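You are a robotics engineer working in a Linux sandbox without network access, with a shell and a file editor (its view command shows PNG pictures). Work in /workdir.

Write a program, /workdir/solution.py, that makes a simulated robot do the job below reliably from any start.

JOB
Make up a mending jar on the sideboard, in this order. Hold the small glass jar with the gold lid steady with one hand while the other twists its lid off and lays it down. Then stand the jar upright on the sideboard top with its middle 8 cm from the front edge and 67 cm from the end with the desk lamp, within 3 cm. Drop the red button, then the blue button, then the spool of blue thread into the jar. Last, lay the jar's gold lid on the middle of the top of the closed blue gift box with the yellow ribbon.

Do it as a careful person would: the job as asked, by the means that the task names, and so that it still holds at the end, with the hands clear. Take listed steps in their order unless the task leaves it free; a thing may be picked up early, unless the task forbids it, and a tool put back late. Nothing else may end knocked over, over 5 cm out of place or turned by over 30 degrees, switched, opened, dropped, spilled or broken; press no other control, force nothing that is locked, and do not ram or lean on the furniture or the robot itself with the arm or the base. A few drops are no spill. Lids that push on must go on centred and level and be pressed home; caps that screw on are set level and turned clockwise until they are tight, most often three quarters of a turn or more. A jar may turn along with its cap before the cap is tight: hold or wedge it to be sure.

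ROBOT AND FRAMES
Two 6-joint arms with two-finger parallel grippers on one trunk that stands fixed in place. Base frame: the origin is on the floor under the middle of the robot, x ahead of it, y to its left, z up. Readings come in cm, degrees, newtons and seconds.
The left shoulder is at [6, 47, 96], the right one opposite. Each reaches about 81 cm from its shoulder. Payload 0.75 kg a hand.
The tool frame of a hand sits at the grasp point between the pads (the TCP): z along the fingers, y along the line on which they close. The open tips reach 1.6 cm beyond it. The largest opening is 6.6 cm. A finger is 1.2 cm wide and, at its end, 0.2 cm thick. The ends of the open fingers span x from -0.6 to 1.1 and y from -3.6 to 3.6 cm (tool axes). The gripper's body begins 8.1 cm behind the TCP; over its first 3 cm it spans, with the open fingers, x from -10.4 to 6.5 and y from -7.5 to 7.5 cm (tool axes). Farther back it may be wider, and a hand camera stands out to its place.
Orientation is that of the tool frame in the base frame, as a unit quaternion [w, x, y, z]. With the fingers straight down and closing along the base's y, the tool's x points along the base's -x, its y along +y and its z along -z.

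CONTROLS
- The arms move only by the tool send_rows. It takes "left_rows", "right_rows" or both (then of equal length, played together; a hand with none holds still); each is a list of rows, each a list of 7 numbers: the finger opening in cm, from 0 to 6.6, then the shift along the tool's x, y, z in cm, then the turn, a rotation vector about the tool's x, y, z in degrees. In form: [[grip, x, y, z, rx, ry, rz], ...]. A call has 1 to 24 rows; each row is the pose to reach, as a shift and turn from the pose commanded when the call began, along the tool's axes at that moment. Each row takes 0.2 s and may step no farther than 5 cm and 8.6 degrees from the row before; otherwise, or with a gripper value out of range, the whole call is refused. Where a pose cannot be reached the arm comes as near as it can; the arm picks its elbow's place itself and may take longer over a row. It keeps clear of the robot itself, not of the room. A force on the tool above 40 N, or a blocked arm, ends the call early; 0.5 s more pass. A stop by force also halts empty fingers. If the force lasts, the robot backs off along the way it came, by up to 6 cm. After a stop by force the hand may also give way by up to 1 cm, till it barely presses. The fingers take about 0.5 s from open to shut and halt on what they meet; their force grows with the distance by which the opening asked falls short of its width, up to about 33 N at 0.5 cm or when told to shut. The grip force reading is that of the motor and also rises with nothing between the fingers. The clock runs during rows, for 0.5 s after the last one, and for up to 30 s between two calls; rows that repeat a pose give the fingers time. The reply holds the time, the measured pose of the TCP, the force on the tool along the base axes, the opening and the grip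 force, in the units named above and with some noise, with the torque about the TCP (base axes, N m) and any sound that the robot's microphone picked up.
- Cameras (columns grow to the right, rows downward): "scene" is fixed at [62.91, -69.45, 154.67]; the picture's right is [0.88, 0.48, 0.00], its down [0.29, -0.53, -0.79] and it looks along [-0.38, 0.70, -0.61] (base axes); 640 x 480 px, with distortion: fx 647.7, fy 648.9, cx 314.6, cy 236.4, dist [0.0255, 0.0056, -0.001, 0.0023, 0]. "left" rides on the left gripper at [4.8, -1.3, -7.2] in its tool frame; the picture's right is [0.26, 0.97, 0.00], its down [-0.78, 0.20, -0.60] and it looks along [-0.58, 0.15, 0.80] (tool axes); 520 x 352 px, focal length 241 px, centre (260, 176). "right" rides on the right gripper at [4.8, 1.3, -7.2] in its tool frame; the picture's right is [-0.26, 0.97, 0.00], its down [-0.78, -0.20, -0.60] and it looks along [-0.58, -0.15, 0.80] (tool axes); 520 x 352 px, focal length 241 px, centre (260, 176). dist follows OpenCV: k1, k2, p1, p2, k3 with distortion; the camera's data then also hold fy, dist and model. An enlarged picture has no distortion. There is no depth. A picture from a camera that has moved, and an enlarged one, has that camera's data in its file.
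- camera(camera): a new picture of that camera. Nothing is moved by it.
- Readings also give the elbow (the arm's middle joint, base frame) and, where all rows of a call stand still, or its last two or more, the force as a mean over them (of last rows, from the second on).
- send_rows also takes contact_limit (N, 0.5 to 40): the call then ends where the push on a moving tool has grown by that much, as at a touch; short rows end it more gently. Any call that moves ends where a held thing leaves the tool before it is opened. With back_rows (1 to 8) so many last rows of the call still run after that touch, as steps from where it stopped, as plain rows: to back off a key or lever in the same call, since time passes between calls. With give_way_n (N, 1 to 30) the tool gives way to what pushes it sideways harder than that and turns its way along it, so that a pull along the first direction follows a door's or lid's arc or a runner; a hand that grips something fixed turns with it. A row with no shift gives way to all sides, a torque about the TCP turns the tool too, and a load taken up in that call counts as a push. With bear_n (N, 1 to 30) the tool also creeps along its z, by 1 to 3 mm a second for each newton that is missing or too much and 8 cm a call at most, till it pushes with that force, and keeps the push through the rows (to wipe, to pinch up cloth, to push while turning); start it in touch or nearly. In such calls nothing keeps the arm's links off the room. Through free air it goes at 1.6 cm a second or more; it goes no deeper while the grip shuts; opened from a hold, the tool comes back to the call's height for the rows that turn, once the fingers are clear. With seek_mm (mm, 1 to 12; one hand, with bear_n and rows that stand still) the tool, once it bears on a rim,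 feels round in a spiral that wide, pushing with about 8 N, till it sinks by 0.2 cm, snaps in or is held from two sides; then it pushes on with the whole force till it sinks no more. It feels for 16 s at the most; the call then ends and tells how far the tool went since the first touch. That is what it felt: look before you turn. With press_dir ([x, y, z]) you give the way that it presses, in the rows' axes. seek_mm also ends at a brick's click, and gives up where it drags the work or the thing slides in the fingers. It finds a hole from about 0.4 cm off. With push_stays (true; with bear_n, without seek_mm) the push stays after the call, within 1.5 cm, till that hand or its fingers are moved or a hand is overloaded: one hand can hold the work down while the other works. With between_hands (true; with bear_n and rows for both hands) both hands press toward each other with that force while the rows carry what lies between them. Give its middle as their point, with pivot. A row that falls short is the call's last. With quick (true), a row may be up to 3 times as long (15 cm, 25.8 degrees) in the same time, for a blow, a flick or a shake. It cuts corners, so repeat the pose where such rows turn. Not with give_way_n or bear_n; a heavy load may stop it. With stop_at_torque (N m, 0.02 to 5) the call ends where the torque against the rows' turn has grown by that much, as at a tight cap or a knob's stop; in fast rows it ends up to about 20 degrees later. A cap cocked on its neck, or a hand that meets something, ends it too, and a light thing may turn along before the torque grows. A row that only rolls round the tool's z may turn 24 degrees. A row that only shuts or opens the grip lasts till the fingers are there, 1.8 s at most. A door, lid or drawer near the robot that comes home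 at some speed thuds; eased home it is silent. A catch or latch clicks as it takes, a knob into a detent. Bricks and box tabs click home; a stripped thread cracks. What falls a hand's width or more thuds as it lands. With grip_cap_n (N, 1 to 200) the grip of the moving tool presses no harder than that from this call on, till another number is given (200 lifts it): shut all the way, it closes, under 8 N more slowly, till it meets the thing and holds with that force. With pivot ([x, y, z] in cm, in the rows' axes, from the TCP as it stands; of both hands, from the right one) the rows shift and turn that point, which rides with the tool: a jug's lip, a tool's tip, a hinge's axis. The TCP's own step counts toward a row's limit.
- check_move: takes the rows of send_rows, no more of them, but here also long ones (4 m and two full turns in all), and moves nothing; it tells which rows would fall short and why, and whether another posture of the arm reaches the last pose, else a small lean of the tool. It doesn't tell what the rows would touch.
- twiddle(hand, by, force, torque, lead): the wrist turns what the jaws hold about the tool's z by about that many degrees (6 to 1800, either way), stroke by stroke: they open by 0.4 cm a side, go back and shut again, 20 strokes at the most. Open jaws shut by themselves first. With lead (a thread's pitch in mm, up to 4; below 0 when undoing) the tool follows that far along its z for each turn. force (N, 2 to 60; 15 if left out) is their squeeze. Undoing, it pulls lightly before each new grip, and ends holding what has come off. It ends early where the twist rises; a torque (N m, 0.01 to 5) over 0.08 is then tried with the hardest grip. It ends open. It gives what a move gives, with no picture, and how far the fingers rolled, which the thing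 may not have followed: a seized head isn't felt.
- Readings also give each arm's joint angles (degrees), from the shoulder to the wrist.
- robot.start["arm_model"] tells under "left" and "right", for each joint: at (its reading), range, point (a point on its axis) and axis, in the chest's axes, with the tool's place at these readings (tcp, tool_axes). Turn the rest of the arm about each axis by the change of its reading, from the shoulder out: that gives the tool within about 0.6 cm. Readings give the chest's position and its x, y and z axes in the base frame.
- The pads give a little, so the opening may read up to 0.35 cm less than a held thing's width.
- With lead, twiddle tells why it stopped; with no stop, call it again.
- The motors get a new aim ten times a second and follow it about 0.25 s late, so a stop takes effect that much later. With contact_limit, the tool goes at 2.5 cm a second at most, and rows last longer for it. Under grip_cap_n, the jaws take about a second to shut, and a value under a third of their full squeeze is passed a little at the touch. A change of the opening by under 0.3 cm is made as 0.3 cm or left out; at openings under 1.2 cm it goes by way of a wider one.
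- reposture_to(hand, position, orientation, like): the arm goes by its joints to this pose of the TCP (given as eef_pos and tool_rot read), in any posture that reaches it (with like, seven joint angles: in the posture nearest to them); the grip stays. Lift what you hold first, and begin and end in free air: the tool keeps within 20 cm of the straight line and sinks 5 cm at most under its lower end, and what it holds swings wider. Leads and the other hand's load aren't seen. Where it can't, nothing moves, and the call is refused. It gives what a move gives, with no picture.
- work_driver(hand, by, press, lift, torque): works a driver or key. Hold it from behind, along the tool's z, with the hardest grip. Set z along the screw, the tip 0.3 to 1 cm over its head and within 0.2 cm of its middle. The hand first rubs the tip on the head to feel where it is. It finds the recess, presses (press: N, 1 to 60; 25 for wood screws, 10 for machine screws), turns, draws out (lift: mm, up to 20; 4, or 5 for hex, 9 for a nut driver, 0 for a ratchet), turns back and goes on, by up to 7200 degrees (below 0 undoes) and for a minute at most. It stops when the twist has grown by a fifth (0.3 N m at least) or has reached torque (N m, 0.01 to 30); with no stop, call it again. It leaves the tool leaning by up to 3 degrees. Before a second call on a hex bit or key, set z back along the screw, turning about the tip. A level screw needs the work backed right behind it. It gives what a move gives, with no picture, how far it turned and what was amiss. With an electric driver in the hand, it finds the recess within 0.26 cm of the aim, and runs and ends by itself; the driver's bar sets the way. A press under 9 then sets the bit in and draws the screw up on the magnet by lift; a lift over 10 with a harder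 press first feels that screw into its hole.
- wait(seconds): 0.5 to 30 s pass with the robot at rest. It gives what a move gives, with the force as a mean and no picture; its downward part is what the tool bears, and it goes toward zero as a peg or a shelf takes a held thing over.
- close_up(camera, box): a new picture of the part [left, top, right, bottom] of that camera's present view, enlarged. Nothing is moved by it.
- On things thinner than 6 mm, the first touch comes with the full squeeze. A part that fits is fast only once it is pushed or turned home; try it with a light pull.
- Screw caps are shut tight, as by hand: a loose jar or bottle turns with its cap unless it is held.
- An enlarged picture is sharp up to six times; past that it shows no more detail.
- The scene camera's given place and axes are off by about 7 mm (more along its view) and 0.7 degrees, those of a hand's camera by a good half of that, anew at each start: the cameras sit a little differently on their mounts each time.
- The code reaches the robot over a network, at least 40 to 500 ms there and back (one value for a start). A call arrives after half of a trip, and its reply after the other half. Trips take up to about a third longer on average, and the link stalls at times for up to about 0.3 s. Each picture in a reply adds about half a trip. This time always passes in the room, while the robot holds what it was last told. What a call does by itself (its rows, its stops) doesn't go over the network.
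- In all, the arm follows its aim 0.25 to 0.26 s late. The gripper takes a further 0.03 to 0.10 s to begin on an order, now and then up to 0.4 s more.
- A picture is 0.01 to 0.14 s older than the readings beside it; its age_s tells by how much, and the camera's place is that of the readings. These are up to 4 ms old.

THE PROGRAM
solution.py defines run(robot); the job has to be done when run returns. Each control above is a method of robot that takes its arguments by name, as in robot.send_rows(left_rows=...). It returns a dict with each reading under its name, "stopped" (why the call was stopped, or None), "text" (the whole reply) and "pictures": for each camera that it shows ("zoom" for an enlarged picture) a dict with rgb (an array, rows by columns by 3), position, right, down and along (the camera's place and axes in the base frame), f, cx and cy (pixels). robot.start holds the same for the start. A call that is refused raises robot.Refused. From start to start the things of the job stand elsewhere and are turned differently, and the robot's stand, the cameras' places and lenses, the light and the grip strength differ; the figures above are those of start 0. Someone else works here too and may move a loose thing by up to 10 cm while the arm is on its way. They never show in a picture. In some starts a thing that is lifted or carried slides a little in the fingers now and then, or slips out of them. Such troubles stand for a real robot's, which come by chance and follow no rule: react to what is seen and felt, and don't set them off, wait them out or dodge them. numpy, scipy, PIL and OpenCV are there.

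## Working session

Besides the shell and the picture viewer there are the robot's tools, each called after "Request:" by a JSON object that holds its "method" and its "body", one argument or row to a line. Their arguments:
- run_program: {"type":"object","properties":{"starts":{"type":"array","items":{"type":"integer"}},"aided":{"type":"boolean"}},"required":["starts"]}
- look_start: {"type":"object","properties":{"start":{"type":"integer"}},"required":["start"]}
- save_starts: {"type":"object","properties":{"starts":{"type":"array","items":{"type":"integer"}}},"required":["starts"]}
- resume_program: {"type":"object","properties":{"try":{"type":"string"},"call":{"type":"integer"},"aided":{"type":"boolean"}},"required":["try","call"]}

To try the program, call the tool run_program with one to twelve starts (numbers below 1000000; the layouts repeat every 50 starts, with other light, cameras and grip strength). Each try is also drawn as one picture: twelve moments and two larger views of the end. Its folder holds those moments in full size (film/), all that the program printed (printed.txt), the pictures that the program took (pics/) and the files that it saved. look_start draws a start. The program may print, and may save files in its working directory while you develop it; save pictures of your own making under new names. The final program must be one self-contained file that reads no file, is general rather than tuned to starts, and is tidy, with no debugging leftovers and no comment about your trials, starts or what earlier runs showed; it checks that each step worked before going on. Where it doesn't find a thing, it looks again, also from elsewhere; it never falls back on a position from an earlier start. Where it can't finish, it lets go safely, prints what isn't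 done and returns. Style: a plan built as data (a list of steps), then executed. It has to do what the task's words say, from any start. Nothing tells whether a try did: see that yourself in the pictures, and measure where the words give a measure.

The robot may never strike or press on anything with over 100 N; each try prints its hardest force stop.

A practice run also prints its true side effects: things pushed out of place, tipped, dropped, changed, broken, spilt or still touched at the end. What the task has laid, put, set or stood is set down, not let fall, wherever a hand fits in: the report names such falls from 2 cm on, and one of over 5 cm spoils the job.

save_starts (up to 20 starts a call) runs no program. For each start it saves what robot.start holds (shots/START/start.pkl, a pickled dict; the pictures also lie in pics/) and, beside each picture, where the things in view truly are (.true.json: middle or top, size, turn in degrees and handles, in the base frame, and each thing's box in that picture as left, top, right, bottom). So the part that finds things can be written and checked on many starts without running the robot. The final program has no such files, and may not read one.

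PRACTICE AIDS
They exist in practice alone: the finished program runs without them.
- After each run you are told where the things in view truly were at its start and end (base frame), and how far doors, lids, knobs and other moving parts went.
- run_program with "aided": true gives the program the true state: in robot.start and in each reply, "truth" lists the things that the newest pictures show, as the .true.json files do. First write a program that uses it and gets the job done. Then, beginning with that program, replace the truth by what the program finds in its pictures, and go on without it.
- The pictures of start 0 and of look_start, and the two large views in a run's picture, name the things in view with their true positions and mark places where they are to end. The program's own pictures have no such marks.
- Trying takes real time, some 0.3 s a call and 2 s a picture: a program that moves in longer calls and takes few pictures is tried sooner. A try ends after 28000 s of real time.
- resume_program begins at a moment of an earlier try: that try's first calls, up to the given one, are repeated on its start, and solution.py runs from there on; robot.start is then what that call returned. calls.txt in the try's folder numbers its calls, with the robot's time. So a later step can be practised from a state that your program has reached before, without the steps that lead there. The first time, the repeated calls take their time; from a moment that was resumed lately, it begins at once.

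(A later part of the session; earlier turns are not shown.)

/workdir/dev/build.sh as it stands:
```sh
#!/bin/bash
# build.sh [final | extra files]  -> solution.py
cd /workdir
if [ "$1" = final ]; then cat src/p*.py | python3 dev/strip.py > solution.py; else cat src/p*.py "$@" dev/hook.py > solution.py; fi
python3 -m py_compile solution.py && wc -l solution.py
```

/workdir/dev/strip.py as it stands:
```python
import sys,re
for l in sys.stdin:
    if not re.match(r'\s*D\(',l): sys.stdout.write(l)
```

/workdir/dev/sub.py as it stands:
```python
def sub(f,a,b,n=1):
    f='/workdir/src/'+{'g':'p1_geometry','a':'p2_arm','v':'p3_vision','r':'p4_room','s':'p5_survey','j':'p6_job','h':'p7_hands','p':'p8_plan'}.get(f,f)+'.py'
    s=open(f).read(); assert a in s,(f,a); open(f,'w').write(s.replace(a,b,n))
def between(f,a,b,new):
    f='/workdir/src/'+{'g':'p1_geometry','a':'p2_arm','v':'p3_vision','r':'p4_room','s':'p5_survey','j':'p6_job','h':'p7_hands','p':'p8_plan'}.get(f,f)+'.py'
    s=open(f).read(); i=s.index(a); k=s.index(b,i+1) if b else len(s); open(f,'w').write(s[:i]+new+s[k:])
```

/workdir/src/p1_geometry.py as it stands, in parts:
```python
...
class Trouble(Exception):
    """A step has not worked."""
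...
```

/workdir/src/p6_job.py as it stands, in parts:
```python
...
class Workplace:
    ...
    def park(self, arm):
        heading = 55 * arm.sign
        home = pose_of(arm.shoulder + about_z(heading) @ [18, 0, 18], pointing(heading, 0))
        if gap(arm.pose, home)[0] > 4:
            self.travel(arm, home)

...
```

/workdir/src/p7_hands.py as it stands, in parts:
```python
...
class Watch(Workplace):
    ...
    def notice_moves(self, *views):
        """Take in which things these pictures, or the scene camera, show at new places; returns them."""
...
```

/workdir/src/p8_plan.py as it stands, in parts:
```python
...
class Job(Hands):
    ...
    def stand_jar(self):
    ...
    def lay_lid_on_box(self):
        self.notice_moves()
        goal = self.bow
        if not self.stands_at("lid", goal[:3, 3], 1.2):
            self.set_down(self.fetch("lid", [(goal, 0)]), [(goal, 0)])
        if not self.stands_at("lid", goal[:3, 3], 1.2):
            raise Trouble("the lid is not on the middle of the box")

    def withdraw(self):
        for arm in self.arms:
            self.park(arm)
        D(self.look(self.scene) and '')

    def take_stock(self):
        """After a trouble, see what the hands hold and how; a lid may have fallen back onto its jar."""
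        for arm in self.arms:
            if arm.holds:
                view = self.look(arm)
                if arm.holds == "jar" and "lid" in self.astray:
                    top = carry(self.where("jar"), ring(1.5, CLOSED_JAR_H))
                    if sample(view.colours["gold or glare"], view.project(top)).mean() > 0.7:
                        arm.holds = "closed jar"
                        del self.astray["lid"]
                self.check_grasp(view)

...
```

Request:
{"method": "resume_program", "body": {
  "try": "028_start101",
  "call": 93,
  "aided": true
}}

```text
start 101: the program ran to its end; ended at 242 s after 52 calls; force stops 0; side effects: jar small is still touched; jar small/cap is still touched; picture: runs/029_start101/film.png
truly, at the start (base frame, cm): small honey jar middle [45.0, 13.0, 95.5], turned -90.0 degrees; sideboard top top [49.8, -4.0, 80.0], turned -90.0 degrees; coat button middle [30.5, 1.2, 80.2], turned 31.0 degrees; jar small top [45.0, 13.0, 92.7], turned -90.0 degrees; coat button middle [45.9, 0.6, 80.2], turned -23.0 degrees; thread spool middle [42.6, -16.1, 82.1], turned 51.0 degrees; small honey jar lid middle [45.0, 13.0, 98.2], turned -90.0 degrees; gift box lid middle [45.0, 13.0, 89.7], turned -90.0 degrees; fifty pence till key middle [41.0, -46.4, 93.4], slid to -0.0 (shut 0.0, open 0.4); one pound fifty till key middle [41.0, -52.0, 93.4], slid to -0.0 (shut 0.0, open 0.4); twenty pence till key middle [41.0, -40.8, 93.4], slid to -0.0 (shut 0.0, open 0.4); clear till key middle [41.0, -57.6, 93.4], slid to -0.0 (shut 0.0, open 0.4); cash till key middle [41.0, -63.2, 93.4], slid to -0.0 (shut 0.0, open 0.4); shop till middle [48.0, -52.0, 90.2], turned -90.0 degrees; till drawer middle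 [42.6, -52.0, 83.2], slid to 0.0 (shut 0.0, open 15.0); gift box middle [45.0, 13.0, 84.8], turned -90.0 degrees
truly, at the end (base frame, cm): small honey jar middle [40.7, -11.9, 94.0], turned 45.0 degrees; sideboard top top [49.8, -4.0, 80.0], turned -90.0 degrees; jar small top [40.7, -11.9, 91.2], turned 45.0 degrees; coat button middle [33.2, 4.5, 80.2], turned -4.0 degrees; thread spool middle [42.6, -16.1, 82.1], turned 51.0 degrees; small honey jar lid middle [40.7, -11.8, 101.3], turned -25.0 degrees; gift box lid middle [45.0, 13.0, 89.7], turned -90.0 degrees; cash box key middle [48.9, -13.1, 83.6], turned to 0.0 degrees (shut 0.0, open 90.0); coin middle [36.0, -16.0, 80.1], turned -90.0 degrees; coin middle [34.0, -20.0, 80.1], turned -90.0 degrees; coin middle [36.0, -24.0, 80.1], turned -90.0 degrees; cash box lid middle [57.8, -13.0, 87.6], turned to -0.0 degrees (shut 0.0, open 105.0); cash box middle [58.0, -13.0, 82.6], turned -90.0 degrees; coin middle [34.0, -28.0, 80.1], turned -90.0 degrees; gift box middle [45.0, 13.0, 84.8], turned -90.0 degrees; twenty pence till key middle [41.0, -40.8, 93.4], slid to -0.0 (shut 0.0, open 0.4)
truly, parts that move: fifty pence till key slides from 0 (shut) to 4 (open) mm: -0 at the start, -0 to -0 on the way, -0 at the end; one pound fifty till key slides from 0 (shut) to 4 (open) mm: -0 at the start, -0 to -0 on the way, -0 at the end; twenty pence till key slides from 0 (shut) to 4 (open) mm: -0 at the start, -0 to -0 on the way, -0 at the end; clear till key slides from 0 (shut) to 4 (open) mm: -0 at the start, -0 to -0 on the way, -0 at the end; cash till key slides from 0 (shut) to 4 (open) mm: -0 at the start, -0 to -0 on the way, -0 at the end; till drawer slides from 0 (shut) to 150 (open) mm: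 0 at the start, 0 to 0 on the way, 0 at the end; desk lamp switch slides from 0 (shut) to 2 (open) mm: -0 at the start, -0 to -0 on the way, -0 at the end; cash box key turns from 0 (shut) to 90 (open) degrees: 0 at the start, 0 to 0 on the way, 0 at the end
```

```bash
cd /workdir; cat > /tmp/e.py <<'E'
import sys; sys.path.insert(0,'dev')
from sub import *
between('p','    def withdraw(self):','    def take_stock','''    def withdraw(self):
        """Draw the hands clear; what has been moved from its place meanwhile is put back."""
        self.stand_jar()
        self.lay_lid_on_box()
        for arm in self.arms:
            self.park(arm)
        if moves := self.notice_moves():
            raise Trouble(f"the {moves[0]} has been moved")

''')
sub('p','''        self.notice_moves()
        goal = self.bow
''','''        goal = self.bow
''')
E
python3 /tmp/e.py; dev/build.sh
```

```text
1935 solution.py
```

Request:
{"method": "run_program", "body": {
  "starts": [102,103,106,107,108,109,113,114,115,116,117,119],
  "aided": true
}}

```text
start 102: the program ran to its end; ended at 193 s after 72 calls; force stops 0; side effects: jar small tipped; jar small was dropped, not set down; picture: runs/030_start102/film.png
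truly, at the start (base frame, cm): small honey jar middle [40.0, 13.0, 95.5], turned -90.0 degrees; sideboard top top [44.8, -4.0, 80.0], turned -90.0 degrees; coat button middle [41.3, -13.3, 80.2], turned 105.0 degrees; jar small top [40.0, 13.0, 92.7], turned -90.0 degrees; coat button middle [39.8, -5.1, 80.2], turned 133.0 degrees; thread spool middle [29.9, -11.4, 82.1], turned 140.0 degrees; small honey jar lid middle [40.0, 13.0, 98.2], turned -90.0 degrees; gift box lid middle [40.0, 13.0, 89.7], turned -90.0 degrees; fifty pence till key middle [36.0, -46.4, 93.4], slid to -0.0 (shut 0.0, open 0.4); one pound fifty till key middle [36.0, -52.0, 93.4], slid to -0.0 (shut 0.0, open 0.4); twenty pence till key middle [36.0, -40.8, 93.4], slid to -0.0 (shut 0.0, open 0.4); clear till key middle [36.0, -57.6, 93.4], slid to -0.0 (shut 0.0, open 0.4); cash till key middle [36.0, -63.2, 93.4], slid to -0.0 (shut 0.0, open 0.4); shop till middle [43.0, -52.0, 90.2], turned -90.0 degrees; till drawer middle [37.6, -52.0, 83.2], slid to 0.0 (shut 0.0, open 15.0); gift box middle [40.0, 13.0, 84.8], turned -90.0 degrees
truly, at the end (base frame, cm): small honey jar middle [43.9, 3.9, 82.8], turned -85.0 degrees; sideboard top top [44.8, -4.0, 80.0], turned -90.0 degrees; coat button middle [41.3, -13.3, 80.2], turned 105.0 degrees; jar small top [41.1, 3.6, 82.8], turned -85.0 degrees; coat button middle [39.8, -5.1, 80.2], turned 133.0 degrees; thread spool middle [29.9, -11.4, 82.1], turned 140.0 degrees; small honey jar lid middle [46.6, 4.1, 82.8], turned -85.0 degrees; gift box lid middle [40.0, 13.4, 89.7], turned -90.0 degrees; twenty pence till key middle [36.0, -40.8, 93.4], slid to -0.0 (shut 0.0, open 0.4); fifty pence till key middle [36.0, -46.4, 93.4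], slid to -0.0 (shut 0.0, open 0.4); one pound fifty till key middle [36.0, -52.0, 93.4], slid to -0.0 (shut 0.0, open 0.4); coin middle [29.0, -28.0, 80.1], turned -90.0 degrees; coin middle [31.0, -24.0, 80.1], turned -90.0 degrees; coin middle [29.0, -20.0, 80.1], turned -90.0 degrees; coin middle [31.0, -16.0, 80.1], turned -90.0 degrees; till drawer middle [37.6, -52.0, 83.2], slid to 0.0 (shut 0.0, open 15.0)
truly, parts that move: fifty pence till key slides from 0 (shut) to 4 (open) mm: -0 at the start, -0 to -0 on the way, -0 at the end; one pound fifty till key slides from 0 (shut) to 4 (open) mm: -0 at the start, -0 to -0 on the way, -0 at the end; twenty pence till key slides from 0 (shut) to 4 (open) mm: -0 at the start, -0 to -0 on the way, -0 at the end; clear till key slides from 0 (shut) to 4 (open) mm: -0 at the start, -0 to -0 on the way, -0 at the end; cash till key slides from 0 (shut) to 4 (open) mm: -0 at the start, -0 to -0 on the way, -0 at the end; till drawer slides from 0 (shut) to 150 (open) mm: 0 at the start, 0 to 0 on the way, 0 at the end; desk lamp switch slides from 0 (shut) to 2 (open) mm: -0 at the start, -0 to -0 on the way, -0 at the end; cash box key turns from 0 (shut) to 90 (open) degrees: 0 at the start, 0 to 0 on the way, 0 at the end
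hold the jar steady: the closed jar has slipped out of the fingers
hold the jar steady: no hand can get at the closed jar
hold the jar steady: no hand can get at the closed jar
hold the jar steady: no hand can get at the closed jar
hold the jar steady: no hand can get at the closed jar
Not done: hold the jar steady; twist its lid off; lay the lid down; stand the jar on its spot; drop the red button into the jar; drop the blue button into the jar; drop the spool into the jar; lay the lid on the gift box; draw the hands clear

start 103: the program ran to its end; ended at 483 s after 289 calls; force stops 0; side effects: none; picture: runs/030_start103/film.png
truly, at the start (base frame, cm): small honey jar middle [50.0, 13.0, 95.5], turned -90.0 degrees; sideboard top top [54.8, -4.0, 80.0], turned -90.0 degrees; coat button middle [50.9, 3.0, 80.2], turned -166.0 degrees; jar small top [50.0, 13.0, 92.7], turned -90.0 degrees; coat button middle [50.1, -14.0, 80.2], turned -23.0 degrees; thread spool middle [50.4, -4.5, 82.1], turned 75.0 degrees; small honey jar lid middle [50.0, 13.0, 98.2], turned -90.0 degrees; gift box lid middle [50.0, 13.0, 89.7], turned -90.0 degrees; fifty pence till key middle [46.0, -46.4, 93.4], slid to -0.0 (shut 0.0, open 0.4); one pound fifty till key middle [46.0, -52.0, 93.4], slid to -0.0 (shut 0.0, open 0.4); twenty pence till key middle [46.0, -40.8, 93.4], slid to -0.0 (shut 0.0, open 0.4); clear till key middle [46.0, -57.6, 93.4], slid to -0.0 (shut 0.0, open 0.4); cash till key middle [46.0, -63.2, 93.4], slid to -0.0 (shut 0.0, open 0.4); shop till middle [53.0, -52.0, 90.2], turned -90.0 degrees; till drawer middle [47.6, -52.0, 83.2], slid to 0.0 (shut 0.0, open 15.0); coin middle [39.0, -28.0, 80.1], turned -90.0 degrees
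truly, at the end (base frame, cm): small honey jar middle [41.8, -1.2, 83.2], turned -108.0 degrees; sideboard top top [54.8, -4.0, 80.0], turned -90.0 degrees; coat button middle [42.0, -1.0, 80.6], turned -165.0 degrees; jar small top [41.8, -1.2, 80.4], turned -108.0 degrees; coat button middle [41.0, -1.8, 81.1], turned -11.0 degrees; thread spool middle [41.9, -1.1, 83.5], turned 83.0 degrees; small honey jar lid middle [50.2, 12.8, 92.9], turned -20.0 degrees; gift box lid middle [50.1, 12.9, 89.7], turned -90.0 degrees; twenty pence till key middle [46.0, -40.8, 93.4], slid to -0.0 (shut 0.0, open 0.4); fifty pence till key middle [46.0, -46.4, 93.4], slid to -0.0 (shut 0.0, open 0.4); one pound fifty till key middle [46.0, -52.0, 93.4], slid to -0.0 (shut 0.0, open 0.4); coin middle [39.0, -28.0, 80.1], turned -90.0 degrees; coin middle [39.0, -20.0, 80.1], turned -90.0 degrees; coin middle [41.0, -24.0, 80.1], turned -90.0 degrees
truly, parts that move: fifty pence till key slides from 0 (shut) to 4 (open) mm: -0 at the start, -0 to -0 on the way, -0 at the end; one pound fifty till key slides from 0 (shut) to 4 (open) mm: -0 at the start, -0 to -0 on the way, -0 at the end; twenty pence till key slides from 0 (shut) to 4 (open) mm: -0 at the start, -0 to -0 on the way, -0 at the end; clear till key slides from 0 (shut) to 4 (open) mm: -0 at the start, -0 to -0 on the way, -0 at the end; cash till key slides from 0 (shut) to 4 (open) mm: -0 at the start, -0 to -0 on the way, -0 at the end; till drawer slides from 0 (shut) to 150 (open) mm: 0 at the start, 0 to 0 on the way, 0 at the end; desk lamp switch slides from 0 (shut) to 2 (open) mm: -0 at the start, -0 to -0 on the way, -0 at the end; cash box key turns from 0 (shut) to 90 (open) degrees: 0 at the start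, 0 to 0 on the way, 0 at the end

start 106: the program ran to its end; ended at 455 s after 286 calls; force stops 0; side effects: none; picture: runs/030_start106/film.png
truly, at the start (base frame, cm): small honey jar middle [50.0, 13.0, 95.5], turned -90.0 degrees; sideboard top top [54.8, -4.0, 80.0], turned -90.0 degrees; coat button middle [51.8, -6.0, 80.2], turned 94.0 degrees; jar small top [50.0, 13.0, 92.7], turned -90.0 degrees; coat button middle [51.0, -17.0, 80.2], turned -169.0 degrees; thread spool middle [39.3, -12.4, 82.1], turned 49.0 degrees; small honey jar lid middle [50.0, 13.0, 98.2], turned -90.0 degrees; gift box lid middle [50.0, 13.0, 89.7], turned -90.0 degrees; gift box middle [50.0, 13.0, 84.8], turned -90.0 degrees; coin middle [41.0, -16.0, 80.1], turned -90.0 degrees; coin middle [39.0, -20.0, 80.1], turned -90.0 degrees; coin middle [41.0, -24.0, 80.1], turned -90.0 degrees; twenty pence till key middle [46.0, -40.8, 93.4], slid to -0.0 (shut 0.0, open 0.4); coin middle [39.0, -28.0, 80.1], turned -90.0 degrees; cash box key middle [53.9, -13.1, 83.6], turned to 0.0 degrees (shut 0.0, open 90.0)
truly, at the end (base frame, cm): small honey jar middle [41.7, -1.2, 83.2], turned -60.0 degrees; sideboard top top [54.8, -4.0, 80.0], turned -90.0 degrees; coat button middle [41.8, -1.2, 80.6], turned 105.0 degrees; jar small top [41.7, -1.2, 80.4], turned -60.0 degrees; coat button middle [42.4, -1.3, 81.1], turned -156.0 degrees; thread spool middle [41.6, -1.3, 83.5], turned 33.0 degrees; small honey jar lid middle [50.1, 12.5, 92.9], turned -161.0 degrees; gift box lid middle [50.0, 13.0, 89.7], turned -90.0 degrees; twenty pence till key middle [46.0, -40.8, 93.4], slid to -0.0 (shut 0.0, open 0.4); fifty pence till key middle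 [46.0, -46.4, 93.4], slid to -0.0 (shut 0.0, open 0.4); one pound fifty till key middle [46.0, -52.0, 93.4], slid to -0.0 (shut 0.0, open 0.4); coin middle [39.0, -28.0, 80.1], turned -90.0 degrees; coin middle [39.0, -20.0, 80.1], turned -90.0 degrees; coin middle [41.0, -24.0, 80.1], turned -90.0 degrees; clear till key middle [46.0, -57.6, 93.4], slid to -0.0 (shut 0.0, open 0.4)
truly, parts that move: twenty pence till key slides from 0 (shut) to 4 (open) mm: -0 at the start, -0 to -0 on the way, -0 at the end; cash box key turns from 0 (shut) to 90 (open) degrees: 0 at the start, 0 to 0 on the way, 0 at the end; fifty pence till key slides from 0 (shut) to 4 (open) mm: -0 at the start, -0 to -0 on the way, -0 at the end; one pound fifty till key slides from 0 (shut) to 4 (open) mm: -0 at the start, -0 to -0 on the way, -0 at the end; clear till key slides from 0 (shut) to 4 (open) mm: -0 at the start, -0 to -0 on the way, -0 at the end; desk lamp switch slides from 0 (shut) to 2 (open) mm: -0 at the start, -0 to -0 on the way, -0 at the end; cash box lid turns from 0 (shut) to 105 (open) degrees: -0 at the start, -0 to -0 on the way, -0 at the end; top sideboard drawer slides from 0 (shut) to 308 (open) mm: 0 at the start, 0 to 0 on the way, 0 at the end

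start 107: the program ran to its end; ended at 503 s after 285 calls; force stops 0; side effects: none; picture: runs/030_start107/film.png
truly, at the start (base frame, cm): small honey jar middle [45.0, 8.0, 95.5], turned -90.0 degrees; sideboard top top [49.8, -9.0, 80.0], turned -90.0 degrees; coat button middle [42.1, -16.7, 80.2], turned -170.0 degrees; jar small top [45.0, 8.0, 92.7], turned -90.0 degrees; coat button middle [43.4, -5.4, 80.2], turned 123.0 degrees; thread spool middle [39.5, -21.8, 82.1], turned -18.0 degrees; small honey jar lid middle [45.0, 8.0, 98.2], turned -90.0 degrees; gift box lid middle [45.0, 8.0, 89.7], turned -90.0 degrees; coin middle [36.0, -21.0, 80.1], turned -90.0 degrees; gift box middle [45.0, 8.0, 84.8], turned -90.0 degrees; cash box key middle [48.9, -18.1, 83.6], turned to 0.0 degrees (shut 0.0, open 90.0); coin middle [34.0, -25.0, 80.1], turned -90.0 degrees; coin middle [36.0, -29.0, 80.1], turned -90.0 degrees; cash box lid middle [57.8, -18.0, 87.6], turned to -0.0 degrees (shut 0.0, open 105.0); coin middle [34.0, -33.0, 80.1], turned -90.0 degrees; twenty pence till key middle [41.0, -45.8, 93.4], slid to -0.0 (shut 0.0, open 0.4)
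truly, at the end (base frame, cm): small honey jar middle [37.5, -6.0, 83.2], turned -117.0 degrees; sideboard top top [49.8, -9.0, 80.0], turned -90.0 degrees; coat button middle [37.5, -5.9, 80.6], turned -150.0 degrees; jar small top [37.5, -6.0, 80.4], turned -117.0 degrees; coat button middle [37.6, -6.0, 81.1], turned 114.0 degrees; thread spool middle [37.6, -5.8, 83.5], turned -5.0 degrees; small honey jar lid middle [45.2, 8.3, 92.9], turned -100.0 degrees; gift box lid middle [45.0, 8.1, 89.7], turned -90.0 degrees; twenty pence till key middle [41.0, -45.8, 93.4], slid to -0.0 (shut 0.0, open 0.4); fifty pence till key middle [41.0, -51.4, 93.4], slid to -0.0 (shut 0.0, open 0.4); coin middle [34.0, -33.0, 80.1], turned -90.0 degrees; coin middle [34.0, -25.0, 80.1], turned -90.0 degrees; coin middle [36.0, -29.0, 80.1], turned -90.0 degrees; coin middle [36.0, -21.0, 80.1], turned -90.0 degrees
truly, parts that move: cash box key turns from 0 (shut) to 90 (open) degrees: 0 at the start, 0 to 0 on the way, 0 at the end; cash box lid turns from 0 (shut) to 105 (open) degrees: -0 at the start, -0 to -0 on the way, -0 at the end; twenty pence till key slides from 0 (shut) to 4 (open) mm: -0 at the start, -0 to -0 on the way, -0 at the end; fifty pence till key slides from 0 (shut) to 4 (open) mm: -0 at the start, -0 to -0 on the way, -0 at the end; one pound fifty till key slides from 0 (shut) to 4 (open) mm: -0 at the start, -0 to -0 on the way, -0 at the end; clear till key slides from 0 (shut) to 4 (open) mm: -0 at the start, -0 to -0 on the way, -0 at the end; desk lamp switch slides from 0 (shut) to 2 (open) mm: -0 at the start, -0 to -0 on the way, -0 at the end; top sideboard drawer slides from 0 (shut) to 308 (open) mm: 0 at the start, 0 to 0 on the way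, 0 at the end

start 108: the program ran to its end; ended at 561 s after 290 calls; force stops 0; side effects: none; picture: runs/030_start108/film.png
truly, at the start (base frame, cm): small honey jar middle [40.0, 13.0, 95.5], turned -90.0 degrees; sideboard top top [44.8, -4.0, 80.0], turned -90.0 degrees; coat button middle [37.4, 1.1, 80.2], turned -92.0 degrees; jar small top [40.0, 13.0, 92.7], turned -90.0 degrees; coat button middle [36.7, -20.4, 80.2], turned -135.0 degrees; thread spool middle [39.0, -8.7, 82.1], turned -64.0 degrees; small honey jar lid middle [40.0, 13.0, 98.2], turned -90.0 degrees; gift box lid middle [40.0, 13.0, 89.7], turned -90.0 degrees; fifty pence till key middle [36.0, -46.4, 93.4], slid to -0.0 (shut 0.0, open 0.4); one pound fifty till key middle [36.0, -52.0, 93.4], slid to -0.0 (shut 0.0, open 0.4); twenty pence till key middle [36.0, -40.8, 93.4], slid to -0.0 (shut 0.0, open 0.4); clear till key middle [36.0, -57.6, 93.4], slid to -0.0 (shut 0.0, open 0.4); cash till key middle [36.0, -63.2, 93.4], slid to -0.0 (shut 0.0, open 0.4); shop till middle [43.0, -52.0, 90.2], turned -90.0 degrees; till drawer middle [37.6, -52.0, 83.2], slid to 0.0 (shut 0.0, open 15.0); gift box middle [40.0, 13.0, 84.8], turned -90.0 degrees
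truly, at the end (base frame, cm): small honey jar middle [32.2, -1.1, 83.2], turned -110.0 degrees; sideboard top top [44.8, -4.0, 80.0], turned -90.0 degrees; coat button middle [32.3, -1.3, 80.6], turned -121.0 degrees; jar small top [32.2, -1.1, 80.4], turned -110.0 degrees; coat button middle [32.7, -0.7, 81.1], turned -139.0 degrees; thread spool middle [32.1, -1.5, 83.5], turned -7.0 degrees; small honey jar lid middle [40.2, 13.1, 92.9], turned 160.0 degrees; gift box lid middle [40.1, 13.0, 89.7], turned -90.0 degrees; twenty pence till key middle [36.0, -40.8, 93.4], slid to -0.0 (shut 0.0, open 0.4); fifty pence till key middle [36.0, -46.4, 93.4], slid to -0.0 (shut 0.0, open 0.4); one pound fifty till key middle [36.0, -52.0, 93.4], slid to -0.0 (shut 0.0, open 0.4); coin middle [29.0, -28.0, 80.1], turned -90.0 degrees; coin middle [31.0, -24.0, 80.1], turned -90.0 degrees; coin middle [29.0, -20.0, 80.1], turned -90.0 degrees; coin middle [31.0, -16.0, 80.1], turned -90.0 degrees; till drawer middle [37.6, -52.0, 83.2], slid to 0.0 (shut 0.0, open 15.0)
truly, parts that move: fifty pence till key slides from 0 (shut) to 4 (open) mm: -0 at the start, -0 to -0 on the way, -0 at the end; one pound fifty till key slides from 0 (shut) to 4 (open) mm: -0 at the start, -0 to -0 on the way, -0 at the end; twenty pence till key slides from 0 (shut) to 4 (open) mm: -0 at the start, -0 to -0 on the way, -0 at the end; clear till key slides from 0 (shut) to 4 (open) mm: -0 at the start, -0 to -0 on the way, -0 at the end; cash till key slides from 0 (shut) to 4 (open) mm: -0 at the start, -0 to -0 on the way, -0 at the end; till drawer slides from 0 (shut) to 150 (open) mm: 0 at the start, 0 to 0 on the way, 0 at the end; desk lamp switch slides from 0 (shut) to 2 (open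) mm: -0 at the start, -0 to -0 on the way, -0 at the end; cash box key turns from 0 (shut) to 90 (open) degrees: 0 at the start, 0 to 0 on the way, 0 at the end

start 109: the program ran to its end; ended at 518 s after 303 calls; force stops 0; side effects: none; picture: runs/030_start109/film.png
truly, at the start (base frame, cm): small honey jar middle [40.0, 18.0, 95.5], turned -90.0 degrees; sideboard top top [44.8, 1.0, 80.0], turned -90.0 degrees; coat button middle [52.1, 8.9, 80.2], turned -44.0 degrees; jar small top [40.0, 18.0, 92.7], turned -90.0 degrees; coat button middle [36.5, -14.4, 80.2], turned 42.0 degrees; thread spool middle [40.3, -6.8, 82.1], turned -127.0 degrees; small honey jar lid middle [40.0, 18.0, 98.2], turned -90.0 degrees; gift box lid middle [40.0, 18.0, 89.7], turned -90.0 degrees; one pound fifty till key middle [36.0, -47.0, 93.4], slid to -0.0 (shut 0.0, open 0.4); fifty pence till key middle [36.0, -41.4, 93.4], slid to -0.0 (shut 0.0, open 0.4); clear till key middle [36.0, -52.6, 93.4], slid to -0.0 (shut 0.0, open 0.4); twenty pence till key middle [36.0, -35.8, 93.4], slid to -0.0 (shut 0.0, open 0.4); cash till key middle [36.0, -58.2, 93.4], slid to -0.0 (shut 0.0, open 0.4); shop till middle [43.0, -47.0, 90.2], turned -90.0 degrees; till drawer middle [37.6, -47.0, 83.2], slid to 0.0 (shut 0.0, open 15.0); gift box middle [40.0, 18.0, 84.8], turned -90.0 degrees
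truly, at the end (base frame, cm): small honey jar middle [32.0, 4.2, 83.2], turned -120.0 degrees; sideboard top top [44.8, 1.0, 80.0], turned -90.0 degrees; coat button middle [32.0, 4.2, 80.6], turned -75.0 degrees; jar small top [32.0, 4.2, 80.4], turned -120.0 degrees; coat button middle [32.1, 4.2, 81.1], turned 62.0 degrees; thread spool middle [32.2, 4.2, 83.5], turned -138.0 degrees; small honey jar lid middle [39.7, 18.4, 92.9], turned 170.0 degrees; gift box lid middle [40.0, 18.0, 89.7], turned -90.0 degrees; twenty pence till key middle [36.0, -35.8, 93.4], slid to -0.0 (shut 0.0, open 0.4); fifty pence till key middle [36.0, -41.4, 93.4], slid to -0.0 (shut 0.0, open 0.4); one pound fifty till key middle [36.0, -47.0, 93.4], slid to -0.0 (shut 0.0, open 0.4); clear till key middle [36.0, -52.6, 93.4], slid to -0.0 (shut 0.0, open 0.4); coin middle [29.0, -23.0, 80.1], turned -90.0 degrees; cash till key middle [36.0, -58.2, 93.4], slid to -0.0 (shut 0.0, open 0.4); coin middle [31.0, -19.0, 80.1], turned -90.0 degrees; till drawer middle [37.6, -47.0, 83.2], slid to 0.0 (shut 0.0, open 15.0)
truly, parts that move: one pound fifty till key slides from 0 (shut) to 4 (open) mm: -0 at the start, -0 to -0 on the way, -0 at the end; fifty pence till key slides from 0 (shut) to 4 (open) mm: -0 at the start, -0 to -0 on the way, -0 at the end; clear till key slides from 0 (shut) to 4 (open) mm: -0 at the start, -0 to -0 on the way, -0 at the end; twenty pence till key slides from 0 (shut) to 4 (open) mm: -0 at the start, -0 to -0 on the way, -0 at the end; cash till key slides from 0 (shut) to 4 (open) mm: -0 at the start, -0 to -0 on the way, -0 at the end; till drawer slides from 0 (shut) to 150 (open) mm: 0 at the start, 0 to 0 on the way, 0 at the end; cash box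 lid turns from 0 (shut) to 105 (open) degrees: -0 at the start, -0 to -0 on the way, -0 at the end; cash box key turns from 0 (shut) to 90 (open) degrees: 0 at the start, 0 to 0 on the way, 0 at the end

start 113: the program ran to its end; ended at 417 s after 265 calls; force stops 0; side effects: none; picture: runs/030_start113/film.png
truly, at the start (base frame, cm): small honey jar middle [40.0, 8.0, 95.5], turned -90.0 degrees; sideboard top top [44.8, -9.0, 80.0], turned -90.0 degrees; coat button middle [51.2, 3.9, 80.2], turned -180.0 degrees; jar small top [40.0, 8.0, 92.7], turned -90.0 degrees; coat button middle [36.1, -13.2, 80.2], turned 41.0 degrees; thread spool middle [26.0, -13.6, 82.1], turned 66.0 degrees; small honey jar lid middle [40.0, 8.0, 98.2], turned -90.0 degrees; gift box lid middle [40.0, 8.0, 89.7], turned -90.0 degrees; gift box middle [40.0, 8.0, 84.8], turned -90.0 degrees; cash box key middle [43.9, -18.1, 83.6], turned to 0.0 degrees (shut 0.0, open 90.0); coin middle [31.0, -21.0, 80.1], turned -90.0 degrees; cash box lid middle [52.8, -18.0, 87.6], turned to -0.0 degrees (shut 0.0, open 105.0); coin middle [29.0, -25.0, 80.1], turned -90.0 degrees; coin middle [31.0, -29.0, 80.1], turned -90.0 degrees; twenty pence till key middle [36.0, -45.8, 93.4], slid to -0.0 (shut 0.0, open 0.4); coin middle [29.0, -33.0, 80.1], turned -90.0 degrees
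truly, at the end (base frame, cm): small honey jar middle [32.1, -6.1, 83.2], turned -100.0 degrees; sideboard top top [44.8, -9.0, 80.0], turned -90.0 degrees; coat button middle [32.3, -6.2, 80.6], turned -170.0 degrees; jar small top [32.1, -6.1, 80.4], turned -100.0 degrees; coat button middle [32.7, -6.9, 81.1], turned -9.0 degrees; thread spool middle [31.7, -6.1, 83.5], turned 74.0 degrees; small honey jar lid middle [40.5, 8.2, 92.9], turned -111.0 degrees; gift box lid middle [40.0, 8.1, 89.7], turned -90.0 degrees; twenty pence till key middle [36.0, -45.8, 93.4], slid to -0.0 (shut 0.0, open 0.4); fifty pence till key middle [36.0, -51.4, 93.4], slid to -0.0 (shut 0.0, open 0.4); coin middle [29.0, -33.0, 80.1], turned -90.0 degrees; coin middle [29.0, -25.0, 80.1], turned -90.0 degrees; coin middle [31.0, -29.0, 80.1], turned -90.0 degrees; one pound fifty till key middle [36.0, -57.0, 93.4], slid to -0.0 (shut 0.0, open 0.4); coin middle [31.0, -21.0, 80.1], turned -90.0 degrees; cash box key middle [43.9, -18.1, 83.6], turned to 0.0 degrees (shut 0.0, open 90.0)
truly, parts that move: cash box key turns from 0 (shut) to 90 (open) degrees: 0 at the start, 0 to 0 on the way, 0 at the end; cash box lid turns from 0 (shut) to 105 (open) degrees: -0 at the start, -0 to -0 on the way, -0 at the end; twenty pence till key slides from 0 (shut) to 4 (open) mm: -0 at the start, -0 to -0 on the way, -0 at the end; fifty pence till key slides from 0 (shut) to 4 (open) mm: -0 at the start, -0 to -0 on the way, -0 at the end; one pound fifty till key slides from 0 (shut) to 4 (open) mm: -0 at the start, -0 to -0 on the way, -0 at the end; clear till key slides from 0 (shut) to 4 (open) mm: -0 at the start, -0 to -0 on the way, -0 at the end; desk lamp switch slides from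 0 (shut) to 2 (open) mm: -0 at the start, -0 to -0 on the way, -0 at the end; top sideboard drawer slides from 0 (shut) to 308 (open) mm: 0 at the start, 0 to 0 on the way, 0 at the end

start 114: the program ran to its end; ended at 947 s after 523 calls; force stops 0; side effects: none; picture: runs/030_start114/film.png
truly, at the start (base frame, cm): small honey jar middle [45.0, 13.0, 95.5], turned -90.0 degrees; sideboard top top [49.8, -4.0, 80.0], turned -90.0 degrees; coat button middle [55.0, 8.8, 80.2], turned -142.0 degrees; jar small top [45.0, 13.0, 92.7], turned -90.0 degrees; coat button middle [31.7, -14.2, 80.2], turned 97.0 degrees; thread spool middle [36.0, -8.1, 82.1], turned 66.0 degrees; small honey jar lid middle [45.0, 13.0, 98.2], turned -90.0 degrees; gift box lid middle [45.0, 13.0, 89.7], turned -90.0 degrees; fifty pence till key middle [41.0, -46.4, 93.4], slid to -0.0 (shut 0.0, open 0.4); one pound fifty till key middle [41.0, -52.0, 93.4], slid to -0.0 (shut 0.0, open 0.4); twenty pence till key middle [41.0, -40.8, 93.4], slid to -0.0 (shut 0.0, open 0.4); clear till key middle [41.0, -57.6, 93.4], slid to -0.0 (shut 0.0, open 0.4); cash till key middle [41.0, -63.2, 93.4], slid to -0.0 (shut 0.0, open 0.4); shop till middle [48.0, -52.0, 90.2], turned -90.0 degrees; till drawer middle [42.6, -52.0, 83.2], slid to 0.0 (shut 0.0, open 15.0); gift box middle [45.0, 13.0, 84.8], turned -90.0 degrees
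truly, at the end (base frame, cm): small honey jar middle [36.9, -1.3, 83.2], turned -110.0 degrees; sideboard top top [49.8, -4.0, 80.0], turned -90.0 degrees; coat button middle [36.8, -1.4, 80.6], turned -153.0 degrees; jar small top [36.9, -1.3, 80.4], turned -110.0 degrees; coat button middle [37.3, -0.3, 81.1], turned 100.0 degrees; thread spool middle [37.4, -1.0, 83.5], turned 68.0 degrees; small honey jar lid middle [45.1, 12.6, 92.9], turned 124.0 degrees; gift box lid middle [45.1, 13.0, 89.7], turned -90.0 degrees; twenty pence till key middle [41.0, -40.8, 93.4], slid to -0.0 (shut 0.0, open 0.4); fifty pence till key middle [41.0, -46.4, 93.4], slid to -0.0 (shut 0.0, open 0.4); one pound fifty till key middle [41.0, -52.0, 93.4], slid to -0.0 (shut 0.0, open 0.4); coin middle [34.0, -28.0, 80.1], turned -90.0 degrees; coin middle [36.0, -24.0, 80.1], turned -90.0 degrees; coin middle [34.0, -20.0, 80.1], turned -90.0 degrees; clear till key middle [41.0, -57.6, 93.4], slid to -0.0 (shut 0.0, open 0.4); coin middle [36.0, -16.0, 80.1], turned -90.0 degrees
truly, parts that move: fifty pence till key slides from 0 (shut) to 4 (open) mm: -0 at the start, -0 to -0 on the way, -0 at the end; one pound fifty till key slides from 0 (shut) to 4 (open) mm: -0 at the start, -0 to -0 on the way, -0 at the end; twenty pence till key slides from 0 (shut) to 4 (open) mm: -0 at the start, -0 to -0 on the way, -0 at the end; clear till key slides from 0 (shut) to 4 (open) mm: -0 at the start, -0 to -0 on the way, -0 at the end; cash till key slides from 0 (shut) to 4 (open) mm: -0 at the start, -0 to -0 on the way, -0 at the end; till drawer slides from 0 (shut) to 150 (open) mm: 0 at the start, 0 to 0 on the way, 0 at the end; cash box key turns from 0 (shut) to 90 (open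) degrees: 0 at the start, 0 to 0 on the way, 0 at the end; cash box lid turns from 0 (shut) to 105 (open) degrees: -0 at the start, -0 to -0 on the way, -0 at the end
drop the red button into the jar: the left hand finds no free way
drop the red button into the jar: the red button is not where it was
drop the red button into the jar: the red button is not where it was

start 115: the program ran to its end; ended at 553 s after 327 calls; force stops 0; side effects: none; picture: runs/030_start115/film.png
truly, at the start (base frame, cm): small honey jar middle [40.0, 18.0, 95.5], turned -90.0 degrees; sideboard top top [44.8, 1.0, 80.0], turned -90.0 degrees; coat button middle [41.1, -0.5, 80.2], turned -154.0 degrees; jar small top [40.0, 18.0, 92.7], turned -90.0 degrees; coat button middle [27.1, -7.4, 80.2], turned -118.0 degrees; thread spool middle [34.2, -17.1, 82.1], turned 74.0 degrees; small honey jar lid middle [40.0, 18.0, 98.2], turned -90.0 degrees; gift box lid middle [40.0, 18.0, 89.7], turned -90.0 degrees; one pound fifty till key middle [36.0, -47.0, 93.4], slid to -0.0 (shut 0.0, open 0.4); fifty pence till key middle [36.0, -41.4, 93.4], slid to -0.0 (shut 0.0, open 0.4); clear till key middle [36.0, -52.6, 93.4], slid to -0.0 (shut 0.0, open 0.4); twenty pence till key middle [36.0, -35.8, 93.4], slid to -0.0 (shut 0.0, open 0.4); cash till key middle [36.0, -58.2, 93.4], slid to -0.0 (shut 0.0, open 0.4); shop till middle [43.0, -47.0, 90.2], turned -90.0 degrees; till drawer middle [37.6, -47.0, 83.2], slid to 0.0 (shut 0.0, open 15.0); gift box middle [40.0, 18.0, 84.8], turned -90.0 degrees
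truly, at the end (base frame, cm): small honey jar middle [31.9, 4.2, 83.2], turned -111.0 degrees; sideboard top top [44.8, 1.0, 80.0], turned -90.0 degrees; coat button middle [32.2, 4.2, 80.6], turned -165.0 degrees; jar small top [31.9, 4.2, 80.4], turned -111.0 degrees; coat button middle [32.2, 4.2, 81.1], turned -104.0 degrees; thread spool middle [31.9, 4.2, 83.5], turned 98.0 degrees; small honey jar lid middle [40.2, 17.7, 92.6], turned 79.0 degrees; gift box lid middle [40.1, 19.1, 89.7], turned -90.0 degrees; twenty pence till key middle [36.0, -35.8, 93.4], slid to -0.0 (shut 0.0, open 0.4); fifty pence till key middle [36.0, -41.4, 93.4], slid to -0.0 (shut 0.0, open 0.4); one pound fifty till key middle [36.0, -47.0, 93.4], slid to -0.0 (shut 0.0, open 0.4); clear till key middle [36.0, -52.6, 93.4], slid to -0.0 (shut 0.0, open 0.4); coin middle [29.0, -23.0, 80.1], turned -90.0 degrees; cash till key middle [36.0, -58.2, 93.4], slid to -0.0 (shut 0.0, open 0.4); coin middle [31.0, -19.0, 80.1], turned -90.0 degrees; till drawer middle [37.6, -47.0, 83.2], slid to 0.0 (shut 0.0, open 15.0)
truly, parts that move: one pound fifty till key slides from 0 (shut) to 4 (open) mm: -0 at the start, -0 to -0 on the way, -0 at the end; fifty pence till key slides from 0 (shut) to 4 (open) mm: -0 at the start, -0 to -0 on the way, -0 at the end; clear till key slides from 0 (shut) to 4 (open) mm: -0 at the start, -0 to -0 on the way, -0 at the end; twenty pence till key slides from 0 (shut) to 4 (open) mm: -0 at the start, -0 to -0 on the way, -0 at the end; cash till key slides from 0 (shut) to 4 (open) mm: -0 at the start, -0 to -0 on the way, -0 at the end; till drawer slides from 0 (shut) to 150 (open) mm: 0 at the start, 0 to 0 on the way, 0 at the end; desk lamp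 switch slides from 0 (shut) to 2 (open) mm: -0 at the start, -0 to -0 on the way, -0 at the end; cash box key turns from 0 (shut) to 90 (open) degrees: 0 at the start, 0 to 0 on the way, 0 at the end
hold the jar steady: the closed jar has slipped out of the fingers

start 116: the program ran to its end; ended at 434 s after 313 calls; force stops 0; side effects: none; picture: runs/030_start116/film.png
truly, at the start (base frame, cm): small honey jar middle [45.0, 18.0, 95.5], turned -90.0 degrees; sideboard top top [49.8, 1.0, 80.0], turned -90.0 degrees; coat button middle [43.9, 7.2, 80.2], turned -96.0 degrees; jar small top [45.0, 18.0, 92.7], turned -90.0 degrees; coat button middle [41.9, -12.7, 80.2], turned 46.0 degrees; thread spool middle [38.1, -4.6, 82.1], turned 45.0 degrees; small honey jar lid middle [45.0, 18.0, 98.2], turned -90.0 degrees; gift box lid middle [45.0, 18.0, 89.7], turned -90.0 degrees; one pound fifty till key middle [41.0, -47.0, 93.4], slid to -0.0 (shut 0.0, open 0.4); clear till key middle [41.0, -52.6, 93.4], slid to -0.0 (shut 0.0, open 0.4); fifty pence till key middle [41.0, -41.4, 93.4], slid to -0.0 (shut 0.0, open 0.4); cash till key middle [41.0, -58.2, 93.4], slid to -0.0 (shut 0.0, open 0.4); twenty pence till key middle [41.0, -35.8, 93.4], slid to -0.0 (shut 0.0, open 0.4); shop till middle [48.0, -47.0, 90.2], turned -90.0 degrees; till drawer middle [42.6, -47.0, 83.2], slid to 0.0 (shut 0.0, open 15.0); gift box middle [45.0, 18.0, 84.8], turned -90.0 degrees
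truly, at the end (base frame, cm): small honey jar middle [37.1, 4.1, 83.2], turned -103.0 degrees; sideboard top top [49.8, 1.0, 80.0], turned -90.0 degrees; jar small top [37.1, 4.1, 80.4], turned -103.0 degrees; coat button middle [37.3, 3.9, 81.1], turned 55.0 degrees; thread spool middle [36.8, 3.7, 83.5], turned 53.0 degrees; small honey jar lid middle [45.1, 17.9, 92.9], turned 80.0 degrees; gift box lid middle [45.1, 18.0, 89.7], turned -90.0 degrees; twenty pence till key middle [41.0, -35.8, 93.4], slid to -0.0 (shut 0.0, open 0.4); fifty pence till key middle [41.0, -41.4, 93.4], slid to -0.0 (shut 0.0, open 0.4); one pound fifty till key middle [41.0, -47.0, 93.4], slid to -0.0 (shut 0.0, open 0.4); clear till key middle [41.0, -52.6, 93.4], slid to -0.0 (shut 0.0, open 0.4); coin middle [34.0, -23.0, 80.1], turned -90.0 degrees; coin middle [36.0, -19.0, 80.1], turned -90.0 degrees; coin middle [34.0, -15.0, 80.1], turned -90.0 degrees; till drawer middle [42.6, -47.0, 83.2], slid to 0.0 (shut 0.0, open 15.0); gift box middle [45.0, 18.0, 84.8], turned -90.0 degrees
truly, parts that move: one pound fifty till key slides from 0 (shut) to 4 (open) mm: -0 at the start, -0 to -0 on the way, -0 at the end; clear till key slides from 0 (shut) to 4 (open) mm: -0 at the start, -0 to -0 on the way, -0 at the end; fifty pence till key slides from 0 (shut) to 4 (open) mm: -0 at the start, -0 to -0 on the way, -0 at the end; cash till key slides from 0 (shut) to 4 (open) mm: -0 at the start, -0 to -0 on the way, -0 at the end; twenty pence till key slides from 0 (shut) to 4 (open) mm: -0 at the start, -0 to -0 on the way, -0 at the end; till drawer slides from 0 (shut) to 150 (open) mm: 0 at the start, 0 to 0 on the way, 0 at the end; desk lamp switch slides from 0 (shut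) to 2 (open) mm: -0 at the start, -0 to -0 on the way, -0 at the end; cash box key turns from 0 (shut) to 90 (open) degrees: 0 at the start, 0 to 0 on the way, 0 at the end

start 117: the program ran to its end; ended at 437 s after 278 calls; force stops 0; side effects: none; picture: runs/030_start117/film.png
truly, at the start (base frame, cm): small honey jar middle [50.0, 13.0, 95.5], turned -90.0 degrees; sideboard top top [54.8, -4.0, 80.0], turned -90.0 degrees; coat button middle [45.6, -11.3, 80.2], turned -71.0 degrees; jar small top [50.0, 13.0, 92.7], turned -90.0 degrees; coat button middle [35.5, -1.4, 80.2], turned 54.0 degrees; thread spool middle [37.5, -13.6, 82.1], turned -26.0 degrees; small honey jar lid middle [50.0, 13.0, 98.2], turned -90.0 degrees; gift box lid middle [50.0, 13.0, 89.7], turned -90.0 degrees; coin middle [41.0, -16.0, 80.1], turned -90.0 degrees; coin middle [39.0, -20.0, 80.1], turned -90.0 degrees; gift box middle [50.0, 13.0, 84.8], turned -90.0 degrees; coin middle [41.0, -24.0, 80.1], turned -90.0 degrees; coin middle [39.0, -28.0, 80.1], turned -90.0 degrees; twenty pence till key middle [46.0, -40.8, 93.4], slid to -0.0 (shut 0.0, open 0.4); cash box key middle [53.9, -13.1, 83.6], turned to 0.0 degrees (shut 0.0, open 90.0)
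truly, at the end (base frame, cm): small honey jar middle [42.0, -1.3, 83.2], turned -50.0 degrees; sideboard top top [54.8, -4.0, 80.0], turned -90.0 degrees; coat button middle [41.9, -1.2, 80.6], turned -61.0 degrees; jar small top [42.0, -1.3, 80.4], turned -50.0 degrees; coat button middle [41.1, -1.1, 81.1], turned 64.0 degrees; thread spool middle [42.0, -1.6, 83.5], turned -29.0 degrees; small honey jar lid middle [50.1, 12.9, 92.9], turned -160.0 degrees; gift box lid middle [50.1, 12.9, 89.7], turned -90.0 degrees; twenty pence till key middle [46.0, -40.8, 93.4], slid to -0.0 (shut 0.0, open 0.4); fifty pence till key middle [46.0, -46.4, 93.4], slid to -0.0 (shut 0.0, open 0.4); one pound fifty till key middle [46.0, -52.0, 93.4], slid to -0.0 (shut 0.0, open 0.4); coin middle [39.0, -28.0, 80.1], turned -90.0 degrees; coin middle [39.0, -20.0, 80.1], turned -90.0 degrees; coin middle [41.0, -24.0, 80.1], turned -90.0 degrees; clear till key middle [46.0, -57.6, 93.4], slid to -0.0 (shut 0.0, open 0.4)
truly, parts that move: twenty pence till key slides from 0 (shut) to 4 (open) mm: -0 at the start, -0 to -0 on the way, -0 at the end; cash box key turns from 0 (shut) to 90 (open) degrees: 0 at the start, 0 to 0 on the way, 0 at the end; fifty pence till key slides from 0 (shut) to 4 (open) mm: -0 at the start, -0 to -0 on the way, -0 at the end; one pound fifty till key slides from 0 (shut) to 4 (open) mm: -0 at the start, -0 to -0 on the way, -0 at the end; clear till key slides from 0 (shut) to 4 (open) mm: -0 at the start, -0 to -0 on the way, -0 at the end; desk lamp switch slides from 0 (shut) to 2 (open) mm: -0 at the start, -0 to -0 on the way, -0 at the end; cash box lid turns from 0 (shut) to 105 (open) degrees: -0 at the start, -0 to -0 on the way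, -0 at the end; top sideboard drawer slides from 0 (shut) to 308 (open) mm: 0 at the start, 0 to 0 on the way, 0 at the end

start 119: the program ran to its end; ended at 626 s after 323 calls; force stops 0; side effects: none; picture: runs/030_start119/film.png
truly, at the start (base frame, cm): small honey jar middle [50.0, 13.0, 95.5], turned -90.0 degrees; coat button middle [46.9, -12.3, 80.2], turned 89.0 degrees; jar small top [50.0, 13.0, 92.7], turned -90.0 degrees; coat button middle [49.5, -0.1, 80.2], turned 13.0 degrees; thread spool middle [35.4, 0.7, 82.1], turned 30.0 degrees; small honey jar lid middle [50.0, 13.0, 98.2], turned -90.0 degrees; gift box lid middle [50.0, 13.0, 89.7], turned -90.0 degrees; fifty pence till key middle [46.0, -46.4, 93.4], slid to -0.0 (shut 0.0, open 0.4); one pound fifty till key middle [46.0, -52.0, 93.4], slid to -0.0 (shut 0.0, open 0.4); twenty pence till key middle [46.0, -40.8, 93.4], slid to -0.0 (shut 0.0, open 0.4); clear till key middle [46.0, -57.6, 93.4], slid to -0.0 (shut 0.0, open 0.4); cash till key middle [46.0, -63.2, 93.4], slid to -0.0 (shut 0.0, open 0.4); shop till middle [53.0, -52.0, 90.2], turned -90.0 degrees; till drawer middle [47.6, -52.0, 83.2], slid to 0.0 (shut 0.0, open 15.0); gift box middle [50.0, 13.0, 84.8], turned -90.0 degrees; coin middle [39.0, -28.0, 80.1], turned -90.0 degrees
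truly, at the end (base frame, cm): small honey jar middle [42.2, -1.5, 83.2], turned -61.0 degrees; sideboard top top [54.8, -4.0, 80.0], turned -90.0 degrees; coat button middle [42.4, -1.4, 80.6], turned 100.0 degrees; jar small top [42.2, -1.5, 80.4], turned -61.0 degrees; coat button middle [42.4, -1.6, 81.1], turned 23.0 degrees; thread spool middle [42.1, -1.3, 83.5], turned 30.0 degrees; small honey jar lid middle [50.1, 12.7, 92.9], turned -164.0 degrees; gift box lid middle [50.1, 12.9, 89.7], turned -90.0 degrees; twenty pence till key middle [46.0, -40.8, 93.4], slid to -0.0 (shut 0.0, open 0.4); fifty pence till key middle [46.0, -46.4, 93.4], slid to -0.0 (shut 0.0, open 0.4); one pound fifty till key middle [46.0, -52.0, 93.4], slid to -0.0 (shut 0.0, open 0.4); coin middle [39.0, -28.0, 80.1], turned -90.0 degrees; coin middle [39.0, -20.0, 80.1], turned -90.0 degrees; coin middle [41.0, -24.0, 80.1], turned -90.0 degrees
truly, parts that move: fifty pence till key slides from 0 (shut) to 4 (open) mm: -0 at the start, -0 to -0 on the way, -0 at the end; one pound fifty till key slides from 0 (shut) to 4 (open) mm: -0 at the start, -0 to -0 on the way, -0 at the end; twenty pence till key slides from 0 (shut) to 4 (open) mm: -0 at the start, -0 to -0 on the way, -0 at the end; clear till key slides from 0 (shut) to 4 (open) mm: -0 at the start, -0 to -0 on the way, -0 at the end; cash till key slides from 0 (shut) to 4 (open) mm: -0 at the start, -0 to -0 on the way, -0 at the end; till drawer slides from 0 (shut) to 150 (open) mm: 0 at the start, 0 to 0 on the way, 0 at the end; desk lamp switch slides from 0 (shut) to 2 (open) mm: -0 at the start, -0 to -0 on the way, -0 at the end; cash box key turns from 0 (shut) to 90 (open) degrees: 0 at the start,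 0 to 0 on the way, 0 at the end
```

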